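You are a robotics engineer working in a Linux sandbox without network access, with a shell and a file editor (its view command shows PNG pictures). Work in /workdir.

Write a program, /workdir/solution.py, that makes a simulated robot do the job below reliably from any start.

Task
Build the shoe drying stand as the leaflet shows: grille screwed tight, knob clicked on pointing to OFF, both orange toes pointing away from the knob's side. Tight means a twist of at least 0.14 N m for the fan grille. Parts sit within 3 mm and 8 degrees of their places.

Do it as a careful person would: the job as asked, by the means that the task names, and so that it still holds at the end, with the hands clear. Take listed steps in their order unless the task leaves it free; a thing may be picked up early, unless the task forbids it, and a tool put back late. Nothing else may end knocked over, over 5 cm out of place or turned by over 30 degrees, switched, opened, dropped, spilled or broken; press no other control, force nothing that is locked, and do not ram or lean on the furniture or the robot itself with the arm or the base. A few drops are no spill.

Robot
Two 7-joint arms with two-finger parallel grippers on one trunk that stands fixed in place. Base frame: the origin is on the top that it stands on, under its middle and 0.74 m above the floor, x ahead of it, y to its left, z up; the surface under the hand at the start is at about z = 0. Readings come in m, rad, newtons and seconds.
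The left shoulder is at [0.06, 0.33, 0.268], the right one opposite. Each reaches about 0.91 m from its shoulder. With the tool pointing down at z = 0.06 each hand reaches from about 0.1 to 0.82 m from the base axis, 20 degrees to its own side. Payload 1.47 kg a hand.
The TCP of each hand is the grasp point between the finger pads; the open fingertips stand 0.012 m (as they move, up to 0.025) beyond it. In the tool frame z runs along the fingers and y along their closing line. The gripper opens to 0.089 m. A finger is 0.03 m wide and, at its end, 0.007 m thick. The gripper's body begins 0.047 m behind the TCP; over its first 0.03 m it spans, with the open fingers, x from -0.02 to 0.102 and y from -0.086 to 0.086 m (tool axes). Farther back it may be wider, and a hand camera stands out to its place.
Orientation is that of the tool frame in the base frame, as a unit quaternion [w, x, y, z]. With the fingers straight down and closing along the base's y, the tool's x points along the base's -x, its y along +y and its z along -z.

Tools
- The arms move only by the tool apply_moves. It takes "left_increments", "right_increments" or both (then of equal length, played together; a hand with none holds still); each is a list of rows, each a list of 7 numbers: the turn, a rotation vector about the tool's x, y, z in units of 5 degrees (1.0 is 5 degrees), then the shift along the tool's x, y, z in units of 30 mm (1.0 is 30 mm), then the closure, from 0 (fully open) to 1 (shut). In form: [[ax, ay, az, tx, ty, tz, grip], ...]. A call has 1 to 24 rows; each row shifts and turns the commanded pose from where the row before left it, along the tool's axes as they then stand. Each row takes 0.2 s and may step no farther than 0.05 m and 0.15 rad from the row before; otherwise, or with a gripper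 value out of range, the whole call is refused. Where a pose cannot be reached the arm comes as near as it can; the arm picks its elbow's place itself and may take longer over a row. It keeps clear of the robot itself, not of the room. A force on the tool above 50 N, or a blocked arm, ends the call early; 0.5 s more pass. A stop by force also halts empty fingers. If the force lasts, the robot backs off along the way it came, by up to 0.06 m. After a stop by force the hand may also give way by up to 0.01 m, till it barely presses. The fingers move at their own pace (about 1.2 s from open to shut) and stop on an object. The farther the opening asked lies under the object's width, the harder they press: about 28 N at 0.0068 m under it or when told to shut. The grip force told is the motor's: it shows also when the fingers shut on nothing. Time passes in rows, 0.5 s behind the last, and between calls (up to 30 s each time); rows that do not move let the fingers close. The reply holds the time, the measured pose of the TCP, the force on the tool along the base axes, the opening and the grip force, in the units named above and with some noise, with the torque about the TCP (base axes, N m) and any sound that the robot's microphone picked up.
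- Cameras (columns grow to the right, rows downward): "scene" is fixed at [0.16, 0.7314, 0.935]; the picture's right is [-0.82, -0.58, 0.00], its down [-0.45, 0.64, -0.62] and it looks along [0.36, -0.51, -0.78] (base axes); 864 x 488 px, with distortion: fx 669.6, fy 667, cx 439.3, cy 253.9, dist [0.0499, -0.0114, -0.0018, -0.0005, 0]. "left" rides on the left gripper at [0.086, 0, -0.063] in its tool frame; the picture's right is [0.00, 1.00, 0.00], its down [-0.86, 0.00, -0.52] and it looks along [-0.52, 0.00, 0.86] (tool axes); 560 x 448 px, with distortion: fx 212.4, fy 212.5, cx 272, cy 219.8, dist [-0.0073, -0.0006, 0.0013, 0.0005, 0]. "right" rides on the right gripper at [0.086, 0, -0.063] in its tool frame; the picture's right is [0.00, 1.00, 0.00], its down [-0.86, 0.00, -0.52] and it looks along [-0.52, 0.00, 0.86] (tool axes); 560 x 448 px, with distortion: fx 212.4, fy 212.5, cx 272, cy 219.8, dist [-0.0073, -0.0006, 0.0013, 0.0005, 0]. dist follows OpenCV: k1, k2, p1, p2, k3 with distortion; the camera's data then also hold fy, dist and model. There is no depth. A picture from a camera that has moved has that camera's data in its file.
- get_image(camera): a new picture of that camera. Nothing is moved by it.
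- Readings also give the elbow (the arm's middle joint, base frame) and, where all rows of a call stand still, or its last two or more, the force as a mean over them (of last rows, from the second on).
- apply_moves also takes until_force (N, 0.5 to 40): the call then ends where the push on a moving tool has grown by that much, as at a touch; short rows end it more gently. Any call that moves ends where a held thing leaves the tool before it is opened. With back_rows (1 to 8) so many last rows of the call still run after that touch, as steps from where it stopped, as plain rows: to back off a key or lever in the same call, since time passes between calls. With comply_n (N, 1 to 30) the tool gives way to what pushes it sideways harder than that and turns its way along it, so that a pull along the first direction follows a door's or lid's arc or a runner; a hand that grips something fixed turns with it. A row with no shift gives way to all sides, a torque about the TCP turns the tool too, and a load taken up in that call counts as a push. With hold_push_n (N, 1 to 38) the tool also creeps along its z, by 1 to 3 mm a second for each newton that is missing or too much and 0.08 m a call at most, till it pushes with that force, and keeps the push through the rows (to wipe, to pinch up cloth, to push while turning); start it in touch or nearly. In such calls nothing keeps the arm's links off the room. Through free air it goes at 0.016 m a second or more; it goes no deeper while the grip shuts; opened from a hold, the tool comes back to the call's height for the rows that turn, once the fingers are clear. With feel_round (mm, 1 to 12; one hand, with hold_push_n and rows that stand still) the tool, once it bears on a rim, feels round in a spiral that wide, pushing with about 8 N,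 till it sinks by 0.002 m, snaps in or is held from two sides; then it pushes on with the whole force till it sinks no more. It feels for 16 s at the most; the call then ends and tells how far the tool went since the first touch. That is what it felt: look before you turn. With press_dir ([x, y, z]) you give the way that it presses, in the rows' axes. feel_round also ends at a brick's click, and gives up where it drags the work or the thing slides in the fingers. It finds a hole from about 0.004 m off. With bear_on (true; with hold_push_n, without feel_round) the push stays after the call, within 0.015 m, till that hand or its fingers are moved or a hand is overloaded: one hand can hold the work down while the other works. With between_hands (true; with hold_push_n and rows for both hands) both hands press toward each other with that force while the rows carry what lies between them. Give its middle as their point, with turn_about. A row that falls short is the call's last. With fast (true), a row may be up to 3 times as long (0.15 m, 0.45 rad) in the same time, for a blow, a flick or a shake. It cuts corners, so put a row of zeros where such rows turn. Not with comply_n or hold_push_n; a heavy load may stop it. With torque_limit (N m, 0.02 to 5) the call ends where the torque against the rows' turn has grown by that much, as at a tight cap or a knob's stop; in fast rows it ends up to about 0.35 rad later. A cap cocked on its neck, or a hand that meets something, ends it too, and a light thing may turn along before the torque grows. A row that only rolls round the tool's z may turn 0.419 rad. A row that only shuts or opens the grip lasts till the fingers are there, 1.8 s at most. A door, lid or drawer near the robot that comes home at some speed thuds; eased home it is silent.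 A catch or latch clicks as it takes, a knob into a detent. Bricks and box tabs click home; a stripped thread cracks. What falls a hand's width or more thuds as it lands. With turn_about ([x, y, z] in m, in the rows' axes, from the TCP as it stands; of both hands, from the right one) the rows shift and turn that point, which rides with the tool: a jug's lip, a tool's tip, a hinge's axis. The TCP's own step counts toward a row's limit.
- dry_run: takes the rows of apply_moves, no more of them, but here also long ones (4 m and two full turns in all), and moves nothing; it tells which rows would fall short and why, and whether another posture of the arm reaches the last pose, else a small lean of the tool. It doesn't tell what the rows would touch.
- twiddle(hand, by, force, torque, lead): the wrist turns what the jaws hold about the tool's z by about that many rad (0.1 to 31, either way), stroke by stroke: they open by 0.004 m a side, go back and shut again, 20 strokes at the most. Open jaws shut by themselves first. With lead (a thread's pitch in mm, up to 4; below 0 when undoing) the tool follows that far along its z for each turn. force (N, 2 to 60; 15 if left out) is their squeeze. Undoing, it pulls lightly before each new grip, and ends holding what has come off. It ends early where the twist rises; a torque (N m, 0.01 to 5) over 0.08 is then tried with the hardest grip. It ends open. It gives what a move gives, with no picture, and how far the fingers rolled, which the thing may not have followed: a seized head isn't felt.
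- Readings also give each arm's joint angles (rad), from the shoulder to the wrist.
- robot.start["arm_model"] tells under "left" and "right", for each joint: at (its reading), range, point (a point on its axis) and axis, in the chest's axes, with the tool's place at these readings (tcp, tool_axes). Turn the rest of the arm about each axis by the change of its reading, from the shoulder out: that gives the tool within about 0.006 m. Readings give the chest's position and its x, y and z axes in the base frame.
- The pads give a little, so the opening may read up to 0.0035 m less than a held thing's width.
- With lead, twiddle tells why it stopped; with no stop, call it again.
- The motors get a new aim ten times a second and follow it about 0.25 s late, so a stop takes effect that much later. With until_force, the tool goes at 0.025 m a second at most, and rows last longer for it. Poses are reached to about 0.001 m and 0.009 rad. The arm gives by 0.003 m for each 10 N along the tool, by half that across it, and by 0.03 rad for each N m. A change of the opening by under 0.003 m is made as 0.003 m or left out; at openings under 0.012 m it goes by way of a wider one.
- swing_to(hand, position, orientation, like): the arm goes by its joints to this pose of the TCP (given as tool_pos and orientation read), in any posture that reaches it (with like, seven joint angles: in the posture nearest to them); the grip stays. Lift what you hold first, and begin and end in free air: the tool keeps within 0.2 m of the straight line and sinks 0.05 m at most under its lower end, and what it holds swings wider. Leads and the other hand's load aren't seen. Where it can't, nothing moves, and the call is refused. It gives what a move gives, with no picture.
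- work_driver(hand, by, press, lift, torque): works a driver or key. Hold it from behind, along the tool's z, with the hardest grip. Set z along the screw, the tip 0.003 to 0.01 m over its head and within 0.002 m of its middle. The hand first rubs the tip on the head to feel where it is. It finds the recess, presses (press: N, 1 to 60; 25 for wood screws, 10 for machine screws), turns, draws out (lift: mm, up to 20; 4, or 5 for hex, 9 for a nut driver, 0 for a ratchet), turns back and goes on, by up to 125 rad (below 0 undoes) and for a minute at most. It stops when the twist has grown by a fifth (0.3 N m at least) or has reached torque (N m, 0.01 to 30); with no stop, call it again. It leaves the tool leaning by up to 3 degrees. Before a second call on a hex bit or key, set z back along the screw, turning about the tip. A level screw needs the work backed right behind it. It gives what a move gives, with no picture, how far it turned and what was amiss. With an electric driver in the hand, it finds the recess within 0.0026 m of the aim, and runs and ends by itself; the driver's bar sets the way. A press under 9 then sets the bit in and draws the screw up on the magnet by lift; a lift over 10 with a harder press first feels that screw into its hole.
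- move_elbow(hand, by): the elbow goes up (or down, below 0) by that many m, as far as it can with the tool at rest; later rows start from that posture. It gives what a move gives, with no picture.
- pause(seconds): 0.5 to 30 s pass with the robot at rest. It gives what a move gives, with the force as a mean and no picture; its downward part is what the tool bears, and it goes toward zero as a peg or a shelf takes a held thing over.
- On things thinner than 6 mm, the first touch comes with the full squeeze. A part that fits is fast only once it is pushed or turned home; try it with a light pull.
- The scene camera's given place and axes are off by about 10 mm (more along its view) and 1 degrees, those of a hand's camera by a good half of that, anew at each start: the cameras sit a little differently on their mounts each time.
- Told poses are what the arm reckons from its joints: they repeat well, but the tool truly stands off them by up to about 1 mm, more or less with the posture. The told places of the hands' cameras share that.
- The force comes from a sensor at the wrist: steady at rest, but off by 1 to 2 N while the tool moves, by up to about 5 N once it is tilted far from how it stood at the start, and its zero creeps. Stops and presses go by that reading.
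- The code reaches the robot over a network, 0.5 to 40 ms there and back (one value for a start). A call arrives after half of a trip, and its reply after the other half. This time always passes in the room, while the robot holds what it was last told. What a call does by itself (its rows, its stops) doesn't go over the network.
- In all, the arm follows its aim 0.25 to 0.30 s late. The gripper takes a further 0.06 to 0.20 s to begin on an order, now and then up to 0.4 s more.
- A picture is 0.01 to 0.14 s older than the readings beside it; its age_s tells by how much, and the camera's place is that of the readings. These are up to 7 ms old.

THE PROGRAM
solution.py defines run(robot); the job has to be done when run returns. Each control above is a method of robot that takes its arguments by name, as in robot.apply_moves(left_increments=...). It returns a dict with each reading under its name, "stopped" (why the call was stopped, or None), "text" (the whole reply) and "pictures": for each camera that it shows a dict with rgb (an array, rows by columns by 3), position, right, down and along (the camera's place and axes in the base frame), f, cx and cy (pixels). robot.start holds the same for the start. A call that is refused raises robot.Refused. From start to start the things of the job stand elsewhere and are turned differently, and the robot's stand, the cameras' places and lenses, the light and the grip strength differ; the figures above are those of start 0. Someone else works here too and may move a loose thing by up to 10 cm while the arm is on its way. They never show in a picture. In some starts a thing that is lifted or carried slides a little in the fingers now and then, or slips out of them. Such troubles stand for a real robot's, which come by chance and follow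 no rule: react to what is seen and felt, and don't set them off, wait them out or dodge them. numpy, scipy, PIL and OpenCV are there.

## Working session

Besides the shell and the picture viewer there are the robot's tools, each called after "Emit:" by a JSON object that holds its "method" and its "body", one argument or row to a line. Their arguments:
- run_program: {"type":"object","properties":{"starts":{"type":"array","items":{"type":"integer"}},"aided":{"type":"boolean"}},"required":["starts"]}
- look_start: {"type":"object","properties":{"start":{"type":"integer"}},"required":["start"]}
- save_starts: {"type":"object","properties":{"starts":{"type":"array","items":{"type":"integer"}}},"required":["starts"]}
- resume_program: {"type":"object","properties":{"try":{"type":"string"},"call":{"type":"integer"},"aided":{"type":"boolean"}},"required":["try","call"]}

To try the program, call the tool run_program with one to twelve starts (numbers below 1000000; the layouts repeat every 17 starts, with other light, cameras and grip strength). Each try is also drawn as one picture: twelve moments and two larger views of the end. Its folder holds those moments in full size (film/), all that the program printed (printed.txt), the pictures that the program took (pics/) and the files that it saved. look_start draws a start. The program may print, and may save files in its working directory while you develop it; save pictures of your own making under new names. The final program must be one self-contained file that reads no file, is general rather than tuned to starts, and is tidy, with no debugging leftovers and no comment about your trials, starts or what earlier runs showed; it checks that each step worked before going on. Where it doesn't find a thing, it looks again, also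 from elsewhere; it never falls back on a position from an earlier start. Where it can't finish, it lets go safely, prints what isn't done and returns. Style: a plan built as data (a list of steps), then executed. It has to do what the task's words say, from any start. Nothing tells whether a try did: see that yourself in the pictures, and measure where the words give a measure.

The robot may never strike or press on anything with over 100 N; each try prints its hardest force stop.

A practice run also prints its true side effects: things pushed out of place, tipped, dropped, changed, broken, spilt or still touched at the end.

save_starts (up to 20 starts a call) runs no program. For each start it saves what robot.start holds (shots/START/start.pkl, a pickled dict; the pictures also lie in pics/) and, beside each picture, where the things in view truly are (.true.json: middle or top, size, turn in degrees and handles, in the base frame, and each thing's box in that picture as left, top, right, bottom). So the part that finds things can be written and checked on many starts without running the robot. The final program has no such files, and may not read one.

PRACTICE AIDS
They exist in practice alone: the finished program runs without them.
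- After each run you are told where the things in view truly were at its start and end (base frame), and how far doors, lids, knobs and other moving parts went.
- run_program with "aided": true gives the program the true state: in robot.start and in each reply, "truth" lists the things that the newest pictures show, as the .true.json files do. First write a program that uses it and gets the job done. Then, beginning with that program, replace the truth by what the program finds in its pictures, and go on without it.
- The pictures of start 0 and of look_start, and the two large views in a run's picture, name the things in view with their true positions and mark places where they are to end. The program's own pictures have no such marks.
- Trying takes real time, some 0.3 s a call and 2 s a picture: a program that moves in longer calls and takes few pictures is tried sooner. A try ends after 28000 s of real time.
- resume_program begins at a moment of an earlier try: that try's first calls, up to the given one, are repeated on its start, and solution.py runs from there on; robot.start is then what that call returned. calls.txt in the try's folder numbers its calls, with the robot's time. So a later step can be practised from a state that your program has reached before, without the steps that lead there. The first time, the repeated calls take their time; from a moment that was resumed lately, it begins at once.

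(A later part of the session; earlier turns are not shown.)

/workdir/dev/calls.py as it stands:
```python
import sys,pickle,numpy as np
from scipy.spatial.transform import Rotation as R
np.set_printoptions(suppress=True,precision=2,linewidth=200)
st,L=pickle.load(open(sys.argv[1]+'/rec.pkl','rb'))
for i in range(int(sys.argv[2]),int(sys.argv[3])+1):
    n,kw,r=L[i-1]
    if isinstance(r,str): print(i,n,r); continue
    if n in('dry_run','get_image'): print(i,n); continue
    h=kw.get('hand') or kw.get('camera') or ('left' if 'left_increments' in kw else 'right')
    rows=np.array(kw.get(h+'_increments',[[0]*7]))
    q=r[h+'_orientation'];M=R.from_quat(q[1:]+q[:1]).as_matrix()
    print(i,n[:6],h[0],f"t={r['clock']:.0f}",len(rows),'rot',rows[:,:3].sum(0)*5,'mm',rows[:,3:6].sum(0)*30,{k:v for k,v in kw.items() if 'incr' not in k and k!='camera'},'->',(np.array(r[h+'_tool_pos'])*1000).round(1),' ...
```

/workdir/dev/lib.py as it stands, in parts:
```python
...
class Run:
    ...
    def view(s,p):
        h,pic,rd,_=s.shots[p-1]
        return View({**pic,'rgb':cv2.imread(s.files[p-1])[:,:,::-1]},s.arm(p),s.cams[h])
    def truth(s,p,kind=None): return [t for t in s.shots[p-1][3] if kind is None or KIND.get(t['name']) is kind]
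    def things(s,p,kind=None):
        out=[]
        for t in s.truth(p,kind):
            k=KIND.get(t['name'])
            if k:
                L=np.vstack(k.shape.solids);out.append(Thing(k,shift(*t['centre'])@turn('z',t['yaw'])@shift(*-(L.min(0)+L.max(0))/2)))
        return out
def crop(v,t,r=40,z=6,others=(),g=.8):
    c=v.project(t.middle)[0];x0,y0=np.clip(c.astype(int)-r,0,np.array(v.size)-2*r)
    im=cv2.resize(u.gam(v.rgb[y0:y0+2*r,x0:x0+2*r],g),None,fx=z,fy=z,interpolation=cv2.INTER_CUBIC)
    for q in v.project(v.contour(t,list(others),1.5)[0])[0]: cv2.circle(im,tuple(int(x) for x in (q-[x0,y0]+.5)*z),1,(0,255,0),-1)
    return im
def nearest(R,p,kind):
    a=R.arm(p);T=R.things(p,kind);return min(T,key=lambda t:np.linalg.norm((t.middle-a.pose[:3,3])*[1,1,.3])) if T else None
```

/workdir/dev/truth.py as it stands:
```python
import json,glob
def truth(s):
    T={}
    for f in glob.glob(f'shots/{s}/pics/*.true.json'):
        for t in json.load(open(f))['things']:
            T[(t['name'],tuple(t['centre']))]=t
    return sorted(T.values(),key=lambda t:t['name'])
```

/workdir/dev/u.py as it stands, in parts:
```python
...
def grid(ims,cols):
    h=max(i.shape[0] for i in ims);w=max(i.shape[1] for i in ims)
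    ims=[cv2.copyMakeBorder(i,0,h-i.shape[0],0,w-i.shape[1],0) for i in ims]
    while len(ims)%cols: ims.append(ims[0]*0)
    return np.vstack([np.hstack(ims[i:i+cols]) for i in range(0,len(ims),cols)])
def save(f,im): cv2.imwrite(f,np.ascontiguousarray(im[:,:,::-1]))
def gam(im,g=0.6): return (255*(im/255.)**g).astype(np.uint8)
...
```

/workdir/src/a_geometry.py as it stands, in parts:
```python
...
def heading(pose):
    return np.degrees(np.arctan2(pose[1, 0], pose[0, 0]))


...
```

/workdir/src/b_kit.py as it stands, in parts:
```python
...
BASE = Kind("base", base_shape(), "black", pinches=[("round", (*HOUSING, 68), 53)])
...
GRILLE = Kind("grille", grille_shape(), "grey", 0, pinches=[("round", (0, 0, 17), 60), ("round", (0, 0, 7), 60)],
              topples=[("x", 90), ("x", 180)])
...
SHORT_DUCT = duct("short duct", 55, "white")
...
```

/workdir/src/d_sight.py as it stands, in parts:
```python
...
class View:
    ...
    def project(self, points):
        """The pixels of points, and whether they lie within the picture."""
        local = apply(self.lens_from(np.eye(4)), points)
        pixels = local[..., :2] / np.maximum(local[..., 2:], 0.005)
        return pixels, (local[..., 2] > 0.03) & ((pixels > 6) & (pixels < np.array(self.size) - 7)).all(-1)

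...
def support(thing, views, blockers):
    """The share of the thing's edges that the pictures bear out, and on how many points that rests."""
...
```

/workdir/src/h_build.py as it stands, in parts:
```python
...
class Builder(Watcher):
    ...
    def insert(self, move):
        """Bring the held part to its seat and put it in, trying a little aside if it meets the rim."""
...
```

View /workdir/runs/021_start9/film.png

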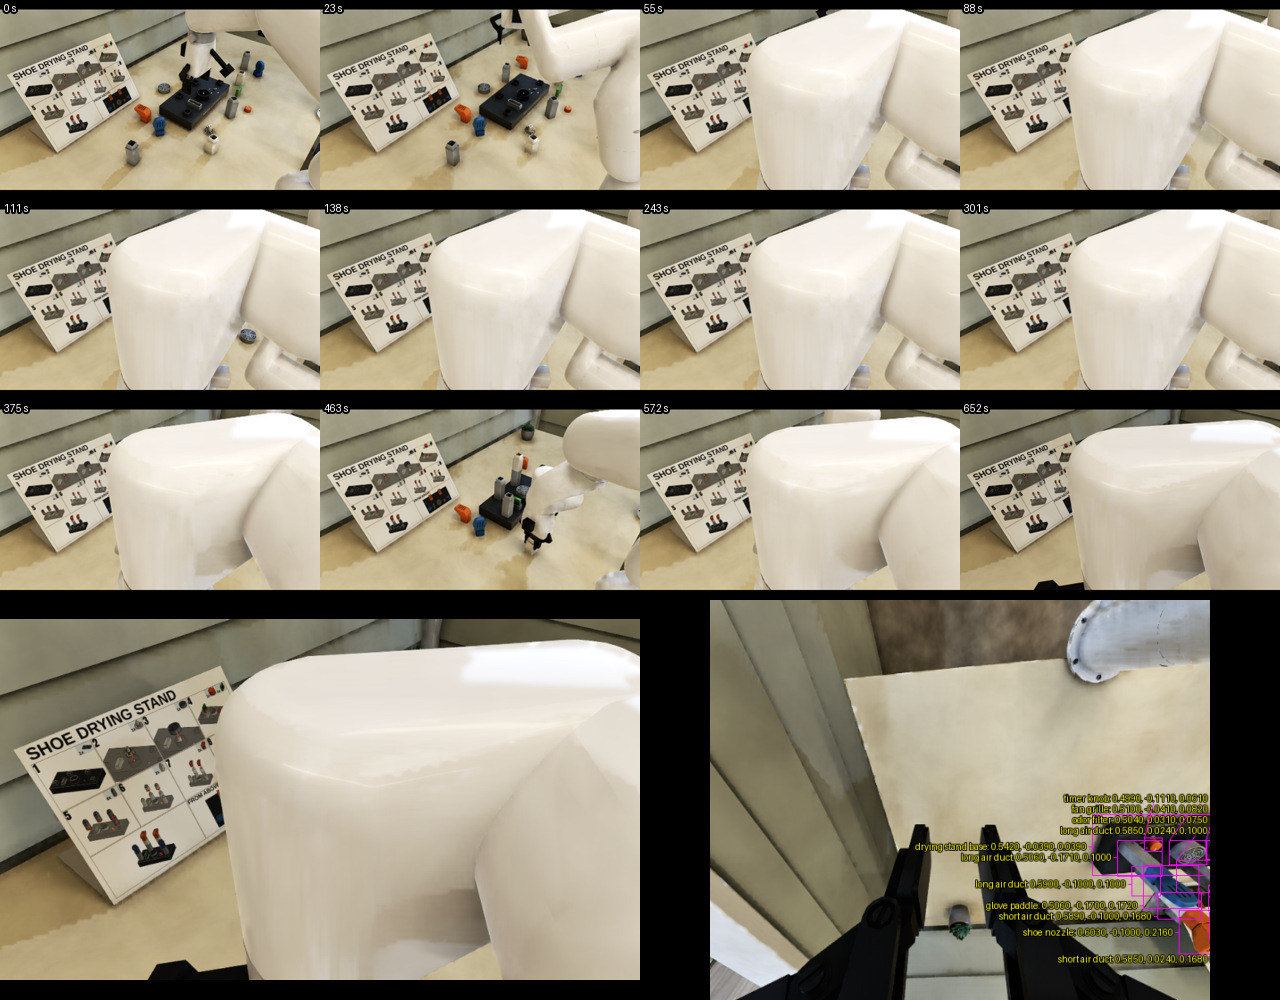

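```bash
cd /workdir && cp -r src dev/src_021 && for s in 13 14 16; do echo == $s; grep -n -B12 -A14 "TROUBLE" runs/021_start$s/trace.txt | cut -c1-190 | head -90; done
```

```text
== 13
18-    #108 r {'until_force': 3} z=0.0804 F=[0.3, 0.3, 0.0] M=[-0.03, 0.05, -0.01] w=0.034 force
19-TAKE #111 t=180.3 long duct right [  0.79   9.44   0.08  17.99 -24.01  36.85] cost 0.8
20-    held p30 w=0.034 err=[ 0.1 -0.1  0.4] yaw=0.2 tilt=0 grip [-34.1   0.   73.8]
21-  SETDOWN [  0.37  12.61   0.08  -6.69 -29.17 -12.57]
22-    regauge p31 sup=0.73  err=[-0.2 -0.5 -0. ] yaw=-0.2 tilt=0
23-    #126 r {'until_force': 3} z=0.0806 F=[0.2, 0.1, 0.1] M=[0.02, 0.01, 0.0] w=0.034 force
24-TAKE #129 t=204.3 long duct left [  0.83 -19.44   0.08  -8.81 -39.02 -12.73] cost 1.0
25-    held p34 w=0.034 err=[-0.6  0.4  0.4] yaw=-0.2 tilt=0 grip [-43.9   0.2  66.9]
26-  SETDOWN [  0.45 -55.02   0.08  -3.38 -39.86  -5.02]
27-    regauge p35 sup=0.75 SLID [ 0.5  0.   0.4  0.  -0.4  0. ] err=[0.3 0.1 0.5] yaw=-0.1 tilt=0
28-    #148 l {'until_force': 3} z=0.0795 F=[-0.1, 1.4, 0.0] M=[-0.2, -0.03, -0.08] w=0.034 force
29-TAKE #151 t=240.6 short duct right [  0.86  10.46   0.05  -9.08 -49.17 -10.47] cost 3.1
30:!!! TROUBLE #162 p37 the fingers did not shut rightly on the short duct
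31-LOOK AT [ 0.92 -0.17  0.04]
32-TAKE #173 t=282.9 short duct right [  0.86  10.64   0.07 -26.29 -53.93 -25.99] cost 4.7
33-    held p43 w=0.034 err=[-1.2 -0.4 -0.1] yaw=0.1 tilt=0 grip [-50.4   0.   43.7]
34-  SETDOWN [  0.48  -5.38   0.07   5.54 -59.67   5.47]
35-    regauge p44 sup=0.71  err=[-0.3 -0.1  0.5] yaw=0.2 tilt=0
36-    #190 r {'until_force': 3} z=0.0652 F=[0.2, 0.1, 0.0] M=[-0.01, -0.02, -0.03] w=0.034 force
37-TAKE #193 t=338.3 fan wheel left [  0.58  -5.39   0.05  -0.     0.   -69.61] cost 0.0
38-    held p47 w=0.0137 err=[-0.5  1.   0.1] yaw=0 tilt=0 grip [-0.   0.1 47.3]
39-  INSERT fan wheel [  0.6  -32.97   0.1   -0.14   0.18  -0.98] home z=0.0993
40-    regauge p48 sup=0.55  err=[-1.1  0.   0.1] yaw=0 tilt=0
41-    #212 l {'until_force': 6} z=0.1062 F=[0.6, -0.1, -0.5] M=[-0.05, 0.01, 0.0] w=0.0133 force
42-    #213 l {'hold_push_n': 14, 'comply_n': 2} z=0.0989 F=[-0.9, 1.2, 13.8] M=[0.1, 0.12, -0.04] w=0.0133
43-    gauge fan wheel p49 1.2 sup=0.88 err=[-0.2 -0.2  1.3] yaw=0 tilt=0
44-TAKE #217 t=372.2 grille right [ 0.47 44.18  0.03 -0.   -0.    0.82] cost 0.0
== 14
35-  INSERT fan wheel [  0.6  -35.93   0.1    0.07   0.25   9.36] home z=0.1003
36-    regauge p41 sup=0.32  err=[-1.4  0.5 -0.5] yaw=0 tilt=0
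37-    #188 l {'until_force': 6} z=0.1239 F=[-0.1, -0.1, 0.3] M=[0.04, 0.0, -0.02] w=0.0133 force
38-    #189 l {'hold_push_n': 12, 'comply_n': 2} z=0.1233 F=[-0.2, 0.6, 12.1] M=[0.05, 0.07, -0.02] w=0.0133
39-    #191 l {'hold_push_n': 14, 'comply_n': 2} z=0.0995 F=[-1.1, 0.2, 13.7] M=[0.12, 0.01, -0.02] w=0.0129
40-    gauge fan wheel p42 0.9 sup=0.90 err=[-0.3 -1.3  1. ] yaw=0 tilt=0
41-TAKE #195 t=314.8 grille left [  0.36 -29.72   0.03  -0.     0.   -30.28] cost 0.0
42-    held p44 w=0.0597 err=[-0.4  0.8  0.1] yaw=0 tilt=0 grip [-0.4  0.3 27.8]
43-  INSERT grille [  0.6  -36.03   0.1    0.32   0.17  17.04] home z=0.0988
44-    regauge p45 sup=0.39  err=[-0.9 -0.1 -0.8] yaw=0 tilt=0
45-    #213 l {'until_force': 6} z=0.1042 F=[0.0, -0.2, -3.0] M=[-0.01, 0.0, -0.02] w=0.0597 force
46-    gauge grille p46 inf sup=0.16 err=[-7.3  4.1 -0.7] yaw=0 tilt=31
47:!!! TROUBLE #216 p46 the grille does not sit rightly
48-LOOK AT [ 0.55 -0.02  0.09]
49-    gauge grille p50 inf sup=0.16 err=[-6.2  5.3 -1.5] yaw=0 tilt=31
50-TAKE #228 t=360.4 grille left [  0.6  -35.94   0.09   0.18 -30.     0.34] cost 1.6
51-    held p51 w=0.0593 err=[-1.1  0.1 -0.1] yaw=0 tilt=31 grip [14.9  0.   2.6]
52-  SETDOWN [  0.38 -32.87   0.04   7.86  28.47 -28.81]
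53-    regauge p52 sup=0.46  err=[ 1.3 -0.9  0.7] yaw=0 tilt=89
54-    #245 l {'until_force': 3} z=0.0399 F=[0.0, -0.3, 0.5] M=[0.03, -0.02, -0.02] w=0.0593 force
55-LOOK AT [0.37 0.12 0.03]
56-TAKE #256 t=424.8 grille right [  0.56  56.19   0.04 -26.89  13.31  63.66] cost 0.8
57-  SWING right [1.648, 0.478, -1.841, 1.632, 0.454, 1.639, 1.726]
58-     -> [0.209, -0.045, -0.033, 1.658, -0.002, 1.529, 2.096] [   0.46   10.      0.38   -0.06   -0.15 -119.95]
59-      review grille p57 n1 0.26/644 err=[0.5 0.6 0.1] yaw=0 tilt=90
60:!!! TROUBLE #268 p57 the grille is not where it was
61-LOOK AT [0.38 0.13 0.03]
62-TAKE #279 t=475.1 grille right [  0.56  56.14   0.04 -26.9   13.27  63.74] cost 3.3
63-      review grille p62 n1 0.25/642 err=[0.2 0.7 0.1] yaw=0 tilt=90
64-    held p62 w=0.0597 err=[0.7 0.1 0.1] yaw=0 tilt=90 grip [-14.7   0.   19.3]
65-  SETDOWN [  0.54  55.74   0.02 -26.05 -54.05 -25.74]
66-    regauge p63 sup=0.21  err=[ 0.3 -0.4 -1.1] yaw=0 tilt=179
67-    #296 r {'until_force': 3} z=0.0238 F=[0.6, 0.1, 0.7] M=[0.02, 0.12, 0.01] w=0.0597 force
68-LOOK AT [0.37 0.12 0.01]
69-TAKE #309 t=533.2 grille left [  0.38 -33.46   0.03  13.41  26.84 -26.54] cost 1.2
70-    held p68 w=0.0585 err=[0.2 0.2 0.1] yaw=0 tilt=180 grip [-2.   0.   7.4]
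71-  SETDOWN [  0.48  19.69   0.04  13.48 -58.58   7.65]
72-    regauge p69 sup=0.72  err=[-0.5 -0.5 -0.8] yaw=0 tilt=90
73-    #324 l {'until_force': 3} z=0.0342 F=[-0.4, -0.2, 0.9] M=[0.02, 0.04, 0.0] w=0.0585 force
74-LOOK AT [0.53 0.5  0.03]
--
76-    held p74 w=0.0593 err=[ 0.4 -1.4  0.1] yaw=0 tilt=90 grip [ 8.5  0.  25.6]
77-  SETDOWN [  0.38 -33.51   0.03  16.12  25.3  -32.49]
78-    regauge p75 sup=0.88 SLID [-0.1  0.   1.4  0.   0.3  0. ] err=[0.1 0.4 0.3] yaw=0 tilt=180
79-    #350 l {'until_force': 3} z=0.0283 F=[-0.2, 0.3, 1.0] M=[0.0, -0.03, -0.01] w=0.0593 force
80-LOOK AT [0.37 0.13 0.01]
81-TAKE #361 t=627.2 grille left [  0.38 -33.5    0.03  13.39  26.85 -26.5 ] cost 1.2
82-    held p80 w=0.0589 err=[-1.  -0.1  0.1] yaw=0 tilt=180 grip [-2.   0.   7.4]
83-  SETDOWN [  0.48  19.73   0.04  11.45 -58.91   9.54]
84-    regauge p81 sup=0.82 SLID [-0.1 -0.  -1.  -0.  -0.1  0. ] err=[ 0.7 -1.3  0.2] yaw=0 tilt=90
85-    #376 l {'until_force': 3} z=0.0341 F=[-0.3, -1.0, 0.7] M=[0.05, -0.03, 0.02] w=0.0589 force
86-LOOK AT [0.52 0.5  0.03]
87-    #380 l {} z=0.381 F=[-0.5, 0.1, -0.3] M=[-0.01, -0.08, -0.03] w=0.0737 left hand out of reach, approached as far as the arm can: row 9 (row 9: joint 6 at its end (1 is at the shoulder
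88:!!! TROUBLE #380 p81 the left arm fell short
89-  SWING left [-0.3, 0.571, 0.901, 0.967, 2.625, -1.658, -2.676]
90-     -> [-0.002, -0.052, 0.168, 1.665, 0.01, 1.524, 0.157] [ 0.46 -9.91  0.38 -0.07 -0.25  9.45]
91-TAKE #390 t=697.3 grille left [ 0.51 20.46  0.04 -4.71 29.63  9.04] cost 0.4
92-      review grille p86 n1 0.30/680 err=[1.8 1.  0.1] yaw=0 tilt=90
93-    held p86 w=0.0612 err=[1.8 1.  0.1] yaw=0 tilt=90 grip [-14.7  -0.   19.3]
94-  SETDOWN [  0.52  21.55   0.02   8.81 -59.35   8.45]
95-    regauge p87 sup=0.27  err=[-1.8 -1.3  0.1] yaw=0 tilt=8
96-    #405 l {'until_force': 3} z=0.0271 F=[-0.7, -0.2, 0.9] M=[0.02, -0.03, -0.02] w=0.0612 force
97-LOOK AT [0.55 0.53 0.01]
98-TAKE #416 t=742.4 grille left [ 0.53 22.13  0.03 -0.    0.   -7.13] cost 0.0
99-    held p93 w=0.0597 err=[ 0.1 -0.2  0.1] yaw=0 tilt=0 grip [-0.4  0.3 28. ]
100-  INSERT grille [  0.6  -35.88   0.1   -0.57   0.05   2.85] home z=0.0990
101-    regauge p94 sup=0.61  err=[-0.6 -0.7  0.4] yaw=0 tilt=0
102-    gauge grille p95 6.6 sup=0.79 err=[-0.1 -0.2  0.7] yaw=0 tilt=0
103:!!! TROUBLE #436 p95 the grille can't be brought to its seat
104-TAKE #436 t=769.4 grille right [ 0.57 32.28  0.11 -0.    0.   -2.28] cost 0.5
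105-    held p97 w=0.0593 err=[1.  0.7 0.7] yaw=0 tilt=0 grip [-0.   0.2 27.5]
106-    #447 r {'hold_push_n': 6, 'comply_n': 3, 'torque_limit': 0.22} z=0.1045 F=[-0.4, -1.1, 5.4] M=[-0.05, 0.11, 0.02] w=0.0593
107-    #448 r {'by': 15, 'force': 20, 'torque': 0.22, 'lead': 3} z=0.1004 F=[0.2, -0.1, 0.2] M=[0.02, 0.04, -0.01] w=0.0737 fingers rolled: 10.297 strokes: 6 stopped: the twist at the wrist
108-    gauge grille p98 0.0 sup=0.80 err=[-0.2  0.8  0.1] yaw=0 tilt=0
109-TAKE #451 t=841.9 knob left [  0.42 -46.55   0.03   0.    -0.    91.55] cost 0.1
110-    held p100 w=0.0281 err=[-0.3 -0.8  0. ] yaw=1.9 tilt=0 grip [-0.3  0.2 30.5]
111-  INSERT knob [  0.63 -41.99   0.08   0.06   0.1  -96.92] home z=0.0825
112-    regauge p101 sup=0.59 SLID [ 0.1  0.  -0.7  0.   0.2 -3.2] err=[ 0.6 -0.1  0.3] yaw=4.8 tilt=1
113-    #472 l {'hold_push_n': 14, 'comply_n': 2} z=0.0833 F=[-0.2, 0.2, 13.1] M=[-0.02, 0.0, -0.04] w=0.0281
114-    gauge knob p102 2.4 sup=0.84 err=[-0.3  0.7  0.4] yaw=-0.6 tilt=0
115-TAKE #476 t=878.9 knob right [ 0.53 27.    0.09 -0.   -0.    3.  ] cost 1.2
116-    held p104 w=0.0277 err=[0.6 0.  0.4] yaw=-1.0 tilt=0 grip [ 0.6  0.1 30.4]
117-    #488 r {'torque_limit': 0.3} z=0.0848 F=[0.3, -0.1, 0.6] M=[0.01, 0.04, -0.02] w=0.0277
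== 16
20-  SETDOWN [  0.36  11.97   0.05   0.2   -0.16 -41.97]
21-    regauge p29 sup=0.57  err=[-2.8  1.7 -0. ] yaw=-0.3 tilt=0
22-    #121 r {'until_force': 3} z=0.0516 F=[-0.1, 0.0, 0.4] M=[0.04, -0.01, 0.0] w=0.034 force
23-TAKE #124 t=202.5 paddle right [  0.82   9.98   0.06   1.44 -29.97   2.75] cost 1.9
24-    held p32 w=0.0508 err=[-1.   0.9 -0. ] yaw=-0.1 tilt=0 grip [-24.6   0.3  54.1]
25-  SETDOWN [  0.48  56.75   0.06   2.   -30.2    3.17]
26-    regauge p33 sup=0.72 SLID [ 0.  -0.  -1.3 -0.  -0.3  0. ] err=[-1.  -0.8  1.7] yaw=0.1 tilt=0
27-    #141 r {'until_force': 3} z=0.0593 F=[0.0, -0.5, 0.5] M=[0.0, 0.02, 0.0] w=0.0508 force
28-TAKE #144 t=231.8 filter left [  0.73  -4.43   0.05  -4.56  -8.9  -27.1 ] cost 0.4
29-    held p36 w=0.012 err=[-0.6  0.4 -0. ] yaw=-0.6 tilt=1 grip [-6.9  0.1 52.2]
30-  SETDOWN [  0.48 -56.63   0.05  -5.54  -8.35 -33.37]
31-    #157 l {} z=0.1146 F=[-0.4, 0.2, 0.7] M=[-0.05, -0.08, 0.03] w=0.0 the held thing left the tool
32:!!! TROUBLE #157 p36 the left arm stopped in row 2 (left hand): the held thing left the tool
33-LOOK AT [0.79 0.27 0.11]
34-TAKE #167 t=271.8 filter left [  0.73  -4.82   0.05  -4.5   -8.93 -26.72] cost 0.5
35-    held p42 w=0.012 err=[0.  0.2 0. ] yaw=-0.6 tilt=1 grip [-6.3  0.  51.6]
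36-  SETDOWN [  0.48 -56.59   0.05  -5.72  -8.54 -33.41]
37-    regauge p43 sup=0.74  err=[ 0.3 -0.4 -0.1] yaw=0.4 tilt=1
38-    #183 l {'until_force': 3} z=0.0518 F=[0.2, 0.0, 0.3] M=[-0.03, 0.0, 0.03] w=0.012 force
39-TAKE #186 t=307.2 long duct right [  0.86  17.31   0.08 -27.42 -53.37 -27.2 ] cost 3.9
40-    held p46 w=0.034 err=[-4.6  1.1  0.4] yaw=-0.7 tilt=0 grip [-59.5   0.2  48.7]
41-  SETDOWN [  0.58   0.55   0.08  -0.71 -60.09  -0.41]
42-    regauge p47 sup=0.67 SLID [ 0.4  0.   3.1 -0.  -0.   0. ] err=[-1.1 -0.1 -0.5] yaw=-1.0 tilt=0
43-    #205 r {'until_force': 3} z=0.0757 F=[0.0, -0.3, 0.8] M=[-0.03, 0.02, -0.01] w=0.034 force
44-TAKE #208 t=344.6 fan wheel left [  0.4  -28.85   0.05  -0.     0.   -31.15] cost 0.0
45-    held p50 w=0.0136 err=[ 0.4 -0.6  0.1] yaw=0 tilt=0 grip [-0.1  0.1 48.6]
46-  INSERT fan wheel [  0.54 -26.81   0.1    0.02  -0.16  20.61] home z=0.1006
47-    regauge p51 sup=0.57  err=[ 1.1 -0.5  0.1] yaw=0 tilt=0
48-    #228 l {'hold_push_n': 14, 'comply_n': 2} z=0.1004 F=[0.1, 1.6, 13.6] M=[0.05, 0.11, 0.03] w=0.0136
49-    gauge fan wheel p52 0.3 sup=0.92 err=[ 0.3 -0.   0.4] yaw=0 tilt=0
50-TAKE #232 t=378.5 grille right [ 0.53 20.38  0.03 -0.   -0.   39.62] cost 0.2
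51-  SWING right [-1.311, 0.459, 1.84, 1.639, -0.443, 1.63, 0.363]
52-     -> [0.157, -0.045, 0.017, 1.656, 0.0, 1.534, 0.005] [ 0.46  9.99  0.38 -0.09  0.24 -0.23]
53-      review grille p53 n1 0.27/625 err=[ 1.2 -1.6  0.1] yaw=0 tilt=0
54:!!! TROUBLE #243 p53 the grille is not where it was
55-LOOK AT [ 0.56 -0.14  0.01]
56-TAKE #252 t=412.0 grille left [  0.68 -43.57   0.03   0.    -0.   103.57] cost 0.5
57-    held p59 w=0.0596 err=[ 0.3 -0.6  0.1] yaw=0 tilt=0 grip [ 0.2  0.3 28.4]
58-  INSERT grille [  0.54 -26.75   0.1   -0.19   0.17  14.66] home z=0.0994
59-    regauge p60 sup=0.65 SLID [ 0.3  0.   0.6 -0.   0.3  0. ] err=[ 0.1 -0.5 -0.1] yaw=0 tilt=0
60-    #271 l {'until_force': 6} z=0.1055 F=[0.1, 0.3, 0.8] M=[0.02, 0.1, 0.02] w=0.0596 force
61-    gauge grille p61 4.6 sup=0.79 err=[-0.  -0.  -1.3] yaw=0 tilt=0
62-TAKE #274 t=449.0 grille left [  0.54 -26.89   0.1   -0.     0.   -63.11] cost 0.5
63-    held p63 w=0.0596 err=[ 0.7  0.6 -1.3] yaw=0 tilt=0 grip [-0.7  0.2 28. ]
64-    #282 l {'hold_push_n': 6, 'comply_n': 3, 'torque_limit': 0.22} z=0.1028 F=[-1.5, 1.8, 4.2] M=[-0.01, 0.09, 0.06] w=0.0596
65-    #283 l {'by': 15, 'force': 20, 'torque': 0.22, 'lead': 3} z=0.0986 F=[0.6, -0.2, 0.4] M=[0.03, 0.06, 0.02] w=0.0736 fingers rolled: 10.751 strokes: 6 stopped: the twist at the wrist r
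66-    gauge grille p64 -0.4 sup=0.81 err=[ 0.3  0.1 -0.3] yaw=0 tilt=0
67-TAKE #286 t=518.4 knob right [  0.46  46.17   0.03   0.    -0.   118.83] cost 0.4
68-    held p66 w=0.0276 err=[ 1.6 -0.1  0. ] yaw=0.6 tilt=0 grip [-0.4 -0.  31. ]
69-  INSERT knob [  0.59  35.98   0.08   0.07   0.09 -47.6 ] home z=0.0830
70-    regauge p67 sup=0.73  err=[-1.3  0.3 -0.5] yaw=0.3 tilt=0
71-    #308 r {'until_force': 6} z=0.096 F=[-0.2, -0.1, 0.6] M=[0.04, 0.0, 0.0] w=0.0276 force
72-    #309 r {'hold_push_n': 12, 'comply_n': 2} z=0.096 F=[-1.4, -2.0, 12.9] M=[-0.1, 0.04, -0.01] w=0.0276
73-    #311 r {'hold_push_n': 14, 'feel_round': 4} z=0.084 F=[4.8, 2.9, 6.2] M=[0.11, -0.09, 0.0] w=0.0276 the right went: [-0.0027, -0.0017, -0.0002]
74-    #312 r {'hold_push_n': 14, 'comply_n': 2} z=0.0839 F=[-0.5, -1.0, 14.6] M=[0.03, 0.02, -0.01] w=0.0276
75-    gauge knob p68 1.8 sup=0.73 err=[ 0.2 -0.7 -0.2] yaw=-0.4 tilt=0
76-  PRESS knob
77-    #317 r {} z=0.3529 F=[-0.3, -0.4, 0.0] M=[0.04, -0.03, -0.01] w=0.0405 right hand out of reach, approached as far as the arm can: row 7 (row 7: joint 1 at its end (1 is at the shoulde
78:!!! TROUBLE #317 p68 the right arm fell short
79-  SWING right [3.056, -0.848, -1.627, 1.08, -0.916, 1.864, 1.292]
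80-     -> [0.253, -0.044, -0.079, 1.655, 0.0, 1.536, 0.855] [  0.46   9.91   0.38   0.17   0.3  -48.92]
81-    #327 l {'until_force': 4} z=0.096 F=[0.7, 0.0, 1.1] M=[0.0, 0.03, 0.02] w=0.0 force
82-    #328 l {'hold_push_n': 22, 'comply_n': 4} z=0.0948 F=[-1.4, 2.1, 21.6] M=[0.13, 0.17, 0.0] w=0.0 heard: snap
83-    gauge knob p70 -0.4 sup=0.80 err=[-0.1 -0.6 -0.4] yaw=0.3 tilt=0
84-TAKE #331 t=615.7 filter left [  0.48 -56.88   0.05  -0.     0.   -32.88] cost 0.2
85-    held p72 w=0.012 err=[0.5 1.2 0. ] yaw=0.5 tilt=0 grip [ 0.3 -0.  53.2]
86-  INSERT filter [  0.51 -20.22   0.11  -0.29   0.49  22.38] home z=0.1052
87-    regauge p73 sup=0.61  err=[-0.4  0.4 -0.2] yaw=0.2 tilt=0
88-    #349 l {'until_force': 6} z=0.1231 F=[0.5, 0.4, 0.1] M=[0.01, 0.06, 0.01] w=0.012 force
89-    #350 l {'hold_push_n': 14, 'comply_n': 2} z=0.1053 F=[-1.0, 1.4, 14.5] M=[0.02, 0.25, 0.0] w=0.012
90-    gauge filter p74 0.5 sup=0.72 err=[0.8 0.1 0.5] yaw=2.6 tilt=0
91-TAKE #354 t=644.6 long duct left [  0.57 -53.2    0.08  -0.     0.    -6.8 ] cost 0.0
92-    held p76 w=0.034 err=[ 0.4 -1.2  0.4] yaw=0.2 tilt=0 grip [ 0.1  0.2 81.5]
```

```bash
cd /workdir && python dev/calls.py runs/021_start14 205 218 | cut -c1-260; cat dev/lib.py; cat dev/u.py; ls runs/021_start14/pics | sed -n 85,100p
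```

```text
205 get_image
206 apply_ l t=325 2 rot [-0.  0. -0.] mm [ -0.03  -0.12 -20.  ] {} -> [375.4 150.9  47.4] z [0.2 0.3] yaw 119.9 F [-0.3, -0.1, -0.1] w 0.0597 elb  
207 apply_ l t=326 3 rot [-0.  0.  0.] mm [ -0.3   -0.51 -98.46] {} -> [375.8 151.4 146.6] z [0.2 0.3] yaw 119.9 F [0.2, -0.1, 0.0] w 0.0597 elb  
208 apply_ l t=328 7 rot [ -0.03  -0.13 -41.11] mm [235.49  13.84   0.11] {} -> [545.9 -23.7 145.4] z [ 0. -0.] yaw 160.9 F [-0.2, -0.2, 0.0] w 0.0597 elb  
209 apply_ l t=329 1 rot [ 0.35 -0.07 -0.12] mm [-0.07 -0.32 14.6 ] {} -> [546.5 -23.2 131.9] z [-0.   0.5] yaw 160.9 F [0.2, 0.0, -0.1] w 0.0597 elb  
210 get_image
211 apply_ l t=330 2 rot [-0.08  0.12 -0.03] mm [-0.27  0.27 14.1 ] {'until_force': 6} -> [545.8 -23.2 117.6] z [0.1 0.3] yaw 161.4 F [-0.1, -0.2, 0.8] w 0.0597 elb  
212 apply_ l t=331 1 rot [ 0.02 -0.01  0.44] mm [ 0.36 -0.01  7.8 ] {'until_force': 6} -> [546.5 -23.2 109.5] z [0.1 0.3] yaw 160.9 F [-0.3, -0.1, 0.1] w 0.0597 elb  
213 apply_ l t=333 3 rot [ 0.02 -0.02 -0.03] mm [-0.3  0.2  5.7] {'until_force': 6} -> [545.7 -23.  104.2] z [-0.   0.5] yaw 160.9 F [0.0, -0.2, -3.0] w 0.0597 elb  stopped in row 3 (left hand): 
214 apply_ l t=334 1 rot [0. 0. 0.] mm [0. 0. 0.] {} -> [545.7 -22.9 106.2] z [-0.   0.5] yaw 160.9 F [-0.3, -0.2, -0.3] w 0.0718 elb  
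215 apply_ l t=335 2 rot [-0.  0. -0.] mm [ -0.12  -0.27 -35.85] {} -> [546.1 -23.  141.7] z [-0.   0.5] yaw 160.9 F [0.0, -0.3, -0.6] w 0.0718 elb  
216 get_image
217 apply_ l t=337 6 rot [-0.  0. -0.] mm [  -0.72   -1.65 -218.29] {} -> [545.4 -22.3 360.1] z [-0.   0.5] yaw 161.0 F [0.1, 0.0, -0.3] w 0.0718 elb  
218 apply_ l t=342 22 rot [  -0.6    -0.19 -100.88] mm [ -89.89 -842.8     3.86] {} -> [188.7 602.3 357.8] z [ 0.1 -0.2] yaw -98.3 F [0.3, -0.1, -0.3] w 0.0718 elb  
import sys,glob,pickle,json,time,os;sys.path.insert(0,'/workdir/dev')
import u
from truth import truth
for _f in sorted(glob.glob('/workdir/src/*.py')): exec(compile(open(_f).read(),_f,'exec'))
np.set_printoptions(suppress=True,precision=2,linewidth=170)
KIND={'drying stand base':BASE,'long air duct':LONG_DUCT,'short air duct':SHORT_DUCT,'shoe nozzle':NOZZLE,'glove paddle':PADDLE,'odor filter':FILTER,'timer knob':KNOB,'fan grille':GRILLE,'fan wheel':FAN}
def true_things(s):
    return [Thing(KIND[t['name']],shift(*t['centre'][:2])@turn('z',t['yaw'])@shift(0,-0.0145 if t['name']=='shoe nozzle' else 0)) for t in truth(s%17)]
def start_of(s):
    d=glob.glob(f'/workdir/runs/01[012]_start{s}')[0];st=pickle.load(open(d+'/log.pkl','rb'))[0]['start']
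    st['pictures']={h:json.load(open(d+f'/pics/000_{h}.json')) for h in HANDS};return st
def load_survey(s,mounts=None):
    d=glob.glob(f'/workdir/runs/01[012]_start{s}')[0];L=pickle.load(open(d+'/log.pkl','rb'));st=start_of(s)
    fs=[f for f in sorted(glob.glob(d+'/pics/*.png')) if not f.split('/')[-1].startswith('000') and 'scene' not in f]
    C={h:Camera(mounts[h].copy() if mounts else np.eye(4)) for h in HANDS};V=[]
    for f,l in zip(fs,[l for l in L if l['tag']=='view']):
        V.append(View({**l['pic'],'rgb':cv2.imread(f)[:,:,::-1]},Arm(None,l['hand'],{**st,**l['read']}),C[l['hand']]))
    for c in C.values(): c.table_colour=np.median(np.vstack([v.rgb[:220:4,::4].reshape(-1,3) for v in V if v.camera is c]),0)
    return V
def draw(v,things,z=2,g=0.8):
    im=cv2.resize(u.gam(v.rgb.clip(0,255),g),None,fx=z,fy=z,interpolation=cv2.INTER_CUBIC)
    for t in things:
        o,w,p,_=v.evidence(t,things,3)
        for q,oo,ww in zip(v.project(p)[0],o,w): cv2.circle(im,tuple(int(x) for x in (q+.5)*z),1 if z>1 else 0,(0,255,0) if abs(oo)<1 and ww>.1 else (255,0,0),-1)
    return im
def perr(a,b):
    p=a.kind.period;return np.r_[(a.pose[:2,3]-b.pose[:2,3])*1000,wrap(heading(a.pose)-heading(b.pose),p) if p else 0]
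class Run:
    def __init__(s,d):
        s.d=d=glob.glob(f'/workdir/runs/{d}*')[0];s.start,s.L=pickle.load(open(d+'/rec.pkl','rb'))
        s.cams={h:Camera(*c) for h,c in pickle.load(open(d+'/cams.pkl','rb')).items()}
        s.files=[f for f in sorted(glob.glob(d+'/pics/*.png'),key=lambda f:int(f.split('/')[-1].split('_')[0])) if not f.split('/')[-1].startswith('000')]
        s.shots=[];rd=dict(s.start);pics=rd['pictures']
        for n,kw,r in s.L:
            if isinstance(r,str): continue
            rd={**rd,**r}
            if n=='get_image': s.shots.append((kw['camera'],r['pictures'][kw['camera']],{**rd,'pictures':pics},r.get('truth')))
    def arm(s,p):
        h,pic,rd,_=s.shots[p-1];a=Arm(None,h,dict(s.start));a.readings=rd;return a
    def view(s,p):
        h,pic,rd,_=s.shots[p-1]
        return View({**pic,'rgb':cv2.imread(s.files[p-1])[:,:,::-1]},s.arm(p),s.cams[h])
    def truth(s,p,kind=None): return [t for t in s.shots[p-1][3] if kind is None or KIND.get(t['name']) is kind]
    def things(s,p,kind=None):
        out=[]
        for t in s.truth(p,kind):
            k=KIND.get(t['name'])
            if k:
                L=np.vstack(k.shape.solids);out.append(Thing(k,shift(*t['centre'])@turn('z',t['yaw'])@shift(*-(L.min(0)+L.max(0))/2)))
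        return out
def crop(v,t,r=40,z=6,others=(),g=.8):
    c=v.project(t.middle)[0];x0,y0=np.clip(c.astype(int)-r,0,np.array(v.size)-2*r)
    im=cv2.resize(u.gam(v.rgb[y0:y0+2*r,x0:x0+2*r],g),None,fx=z,fy=z,interpolation=cv2.INTER_CUBIC)
    for q in v.project(v.contour(t,list(others),1.5)[0])[0]: cv2.circle(im,tuple(int(x) for x in (q-[x0,y0]+.5)*z),1,(0,255,0),-1)
    return im
def nearest(R,p,kind):
    a=R.arm(p);T=R.things(p,kind);return min(T,key=lambda t:np.linalg.norm((t.middle-a.pose[:3,3])*[1,1,.3])) if T else None
import numpy as np,cv2,pickle,json,glob
def grid(ims,cols):
    h=max(i.shape[0] for i in ims);w=max(i.shape[1] for i in ims)
    ims=[cv2.copyMakeBorder(i,0,h-i.shape[0],0,w-i.shape[1],0) for i in ims]
    while len(ims)%cols: ims.append(ims[0]*0)
    return np.vstack([np.hstack(ims[i:i+cols]) for i in range(0,len(ims),cols)])
def save(f,im): cv2.imwrite(f,np.ascontiguousarray(im[:,:,::-1]))
def gam(im,g=0.6): return (255*(im/255.)**g).astype(np.uint8)
from scipy.spatial.transform import Rotation as Rot
def loadpic(f):
    d=json.load(open(f[:-4]+'.json'));d['rgb']=cv2.imread(f)[:,:,::-1].copy();return d
def SE(R=np.eye(3),p=(0,0,0)):
    T=np.eye(4);T[:3,:3]=R;T[:3,3]=p;return T
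def tw(x): return SE(Rot.from_rotvec(x[3:6]).as_matrix(),x[:3])
def camT(p): return SE(Rot.from_matrix(np.array([p['right'],p['down'],p['along']]).T).as_matrix(),p['position'])
def KK(p): return np.array([[p['f'],0,p['cx']],[0,p['fy'],p['cy']],[0,0,1.]]),np.array(p['dist'],float)
def proj(p,T,X):
    Xc=(X-T[:3,3])@T[:3,:3];K,d=KK(p)
    return cv2.projectPoints(Xc.reshape(-1,3),np.zeros(3),np.zeros(3),K,d)[0].reshape(X.shape[:-1]+(2,))
def rect(p,T,F,xr,yr,res):
    x,y=np.meshgrid(np.arange(xr[0],xr[1]+res/2,res),np.arange(yr[1],yr[0]-res/2,-res))
    X=np.stack([x,y,0*x],-1)@F[:3,:3].T+F[:3,3]
    uv=proj(p,T,X).astype(np.float32)
    return cv2.remap(p['rgb'],uv[...,0],uv[...,1],cv2.INTER_CUBIC)
212_left.json
212_left.png
217_left.json
217_left.png
228_left.json
228_left.png
235_left.json
235_left.png
239_left.json
239_left.png
244_left.json
244_left.png
250_left.json
250_left.png
257_right.json
257_right.png
```

```bash
cd /workdir && cat > dev/t.py <<'E'
import sys;sys.path.insert(0,'dev')
from lib import *
R=Run('021_start14')
ims=[]
for p in (44,45,46,47):
    v=R.view(p);t=R.things(p,GRILLE)[0];ims.append(crop(v,t,90,3));print(p,R.truth(p,GRILLE),R.truth(p,BASE))
u.save('dev/o.png',u.grid(ims,2))
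E
python dev/t.py | cut -c1-600
```

```text
44 [{'name': 'fan grille', 'centre': [0.376, 0.15, 0.011], 'size': [0.06, 0.06, 0.022], 'yaw': -22.0, 'tilt': 0, 'foot_top_z': [0.0, 0.022]}] [{'name': 'drying stand base', 'centre': [0.578, -0.024, 0.039], 'size': [0.32, 0.16, 0.078], 'yaw': -93.0, 'tilt': 0, 'foot_top_z': [0.0, 0.078]}]
45 [{'name': 'fan grille', 'centre': [0.547, -0.023, 0.116], 'size': [0.06, 0.06, 0.022], 'yaw': 19.0, 'tilt': 0, 'foot_top_z': [0.104, 0.127]}] [{'name': 'drying stand base', 'centre': [0.578, -0.024, 0.039], 'size': [0.32, 0.16, 0.078], 'yaw': -93.0, 'tilt': 0, 'foot_top_z': [0.0, 0.078]}]
46 [{'name': 'fan grille', 'centre': [0.553, -0.028, 0.082], 'size': [0.06, 0.06, 0.022], 'yaw': 23.0, 'tilt': 31, 'foot_top_z': [0.051, 0.113]}] [{'name': 'drying stand base', 'centre': [0.578, -0.024, 0.039], 'size': [0.32, 0.16, 0.078], 'yaw': -93.0, 'tilt': 0, 'foot_top_z': [0.0, 0.078]}]
47 [{'name': 'fan grille', 'centre': [0.553, -0.028, 0.082], 'size': [0.06, 0.06, 0.022], 'yaw': 23.0, 'tilt': 31, 'foot_top_z': [0.051, 0.113]}] [{'name': 'drying stand base', 'centre': [0.578, -0.024, 0.039], 'size': [0.32, 0.16, 0.078], 'yaw': -93.0, 'tilt': 0, 'foot_top_z': [0.0, 0.078]}]
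```

View /workdir/dev/o.png

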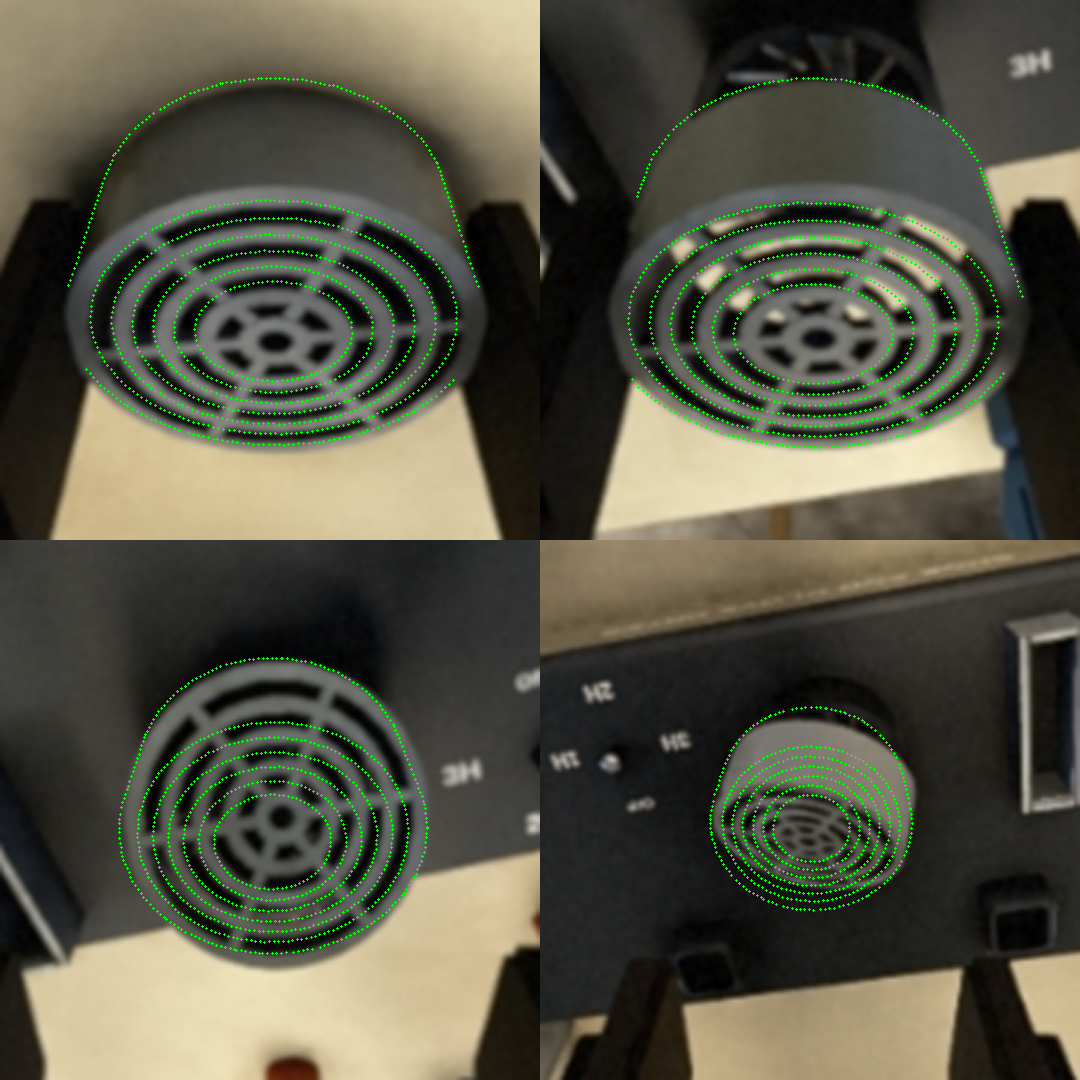

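```bash
cd /workdir && python dev/calls.py runs/021_start13 152 165 | cut -c1-230; cat > dev/t.py <<'E'
import sys;sys.path.insert(0,'dev')
from lib import *
ims=[]
R=Run('021_start13')
for p in (37,38,42,43):
    v=R.view(p);t=nearest(R,p,SHORT_DUCT);ims.append(crop(v,t,60,3));print(p,t.middle*1000,heading(t.pose))
R=Run('021_start16')
for p in (53,):
    v=R.view(p);t=nearest(R,p,GRILLE);ims.append(crop(v,t,60,3));print(p,t.middle*1000,heading(t.pose),support(t,[v],[]))
R=Run('021_start14')
for p in (53,54,57,64,65,67,68):
    v=R.view(p);t=nearest(R,p,GRILLE);c=v.project(t.middle)[0];x0,y0=np.clip(c.astype(int)-60,0,np.array(v.size)-120)
    ims.append(cv2.resize(u.gam(v.rgb[y0:y0+120,x0:x0+120],.8),None,fx=3,fy=3,interpolation=cv2.INTER_CUBIC))
u.save('dev/o.png',u.grid(ims,4))
E
python dev/t.py | cut -c1-600
```

```text
152 apply_ l t=245 6 rot [ 0. -0.  0.] mm [ 136.45    0.05 -160.81] {} -> [319.4 -42.7 359.2] z [ 18.6 -32.1] yaw 119.8 F [0.1, 1.5, -0.5] w 0.0481 elb  
153 apply_ l t=250 21 rot [  40.37  -40.33 -110.37] mm [-238.87 -761.16  -95.24] {} -> [185.3 602.4 360.3] z [-0.1  0.2] yaw -119.9 F [0.5, 0.1, 0.1] w 0.0481 elb  
154 dry_run
155 dry_run
156 apply_ r t=256 24 rot [ 32.13  49.75 -68.36] mm [ 318.87 -857.44  136.11] {} -> [ 890.  -175.   360.1] z [43.8 -0.1] yaw -179.9 F [-0.4, 0.4, -0.9] w 0.0481 elb  
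157 apply_ r t=257 6 rot [0.1  0.1  0.05] mm [-171.53   -1.67  166.08] {} -> [ 907.6 -173.4  121.8] z [43.8 -0. ] yaw 179.8 F [-0.1, 0.7, -0.3] w 0.0481 elb  
158 apply_ r t=258 1 rot [0. 0. 0.] mm [0. 0. 0.] {} -> [ 907.6 -173.3  121.8] z [44.1  0.1] yaw 179.8 F [0.1, 0.2, -0.3] w 0.0588 elb  
159 get_image
160 apply_ r t=262 7 rot [-0.54 -0.31  0.25] mm [-53.77   0.51  44.1 ] {'until_force': 6} -> [ 907.2 -174.1   52.2] z [43.8 -0.5] yaw 179.6 F [0.3, 0.5, -0.3] w 0.0588 elb  
161 apply_ r t=264 1 rot [0. 0. 0.] mm [0. 0. 0.] {} -> [ 907.2 -173.9   52.3] z [43.8 -0.6] yaw 179.4 F [0.3, 0.3, -0.3] w 0.0411 elb  
162 apply_ r t=265 1 rot [0. 0. 0.] mm [0. 0. 0.] {} -> [ 907.2 -173.9   52.2] z [43.8 -0.6] yaw 179.4 F [0.2, 0.5, -0.4] w 0.0588 elb  
163 apply_ r t=267 4 rot [ 0. -0. -0.] mm [112.89   0.18 -95.4 ] {} -> [ 906.3 -173.9  200.7] z [43.8 -0.5] yaw 179.6 F [0.4, 0.4, 0.2] w 0.0588 elb  
164 apply_ r t=271 19 rot [-35.95 -19.15 124.11] mm [-29.7  121.94 -70.54] {} -> [ 740.  -206.7  199.2] z [0.1 0.1] yaw 55.1 F [0.4, 0.3, -0.3] w 0.0588 elb  
165 get_image
37 [ 918. -173.   36.] -106.0
38 [ 919. -174.   36.] -105.00000000000001
42 [ 919. -174.   36.] -105.00000000000001
43 [ 919. -174.   36.] -105.00000000000001
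53 [ 556.   -142.     11.05] 70.0 (np.float64(0.4554735670027265), 627)
```

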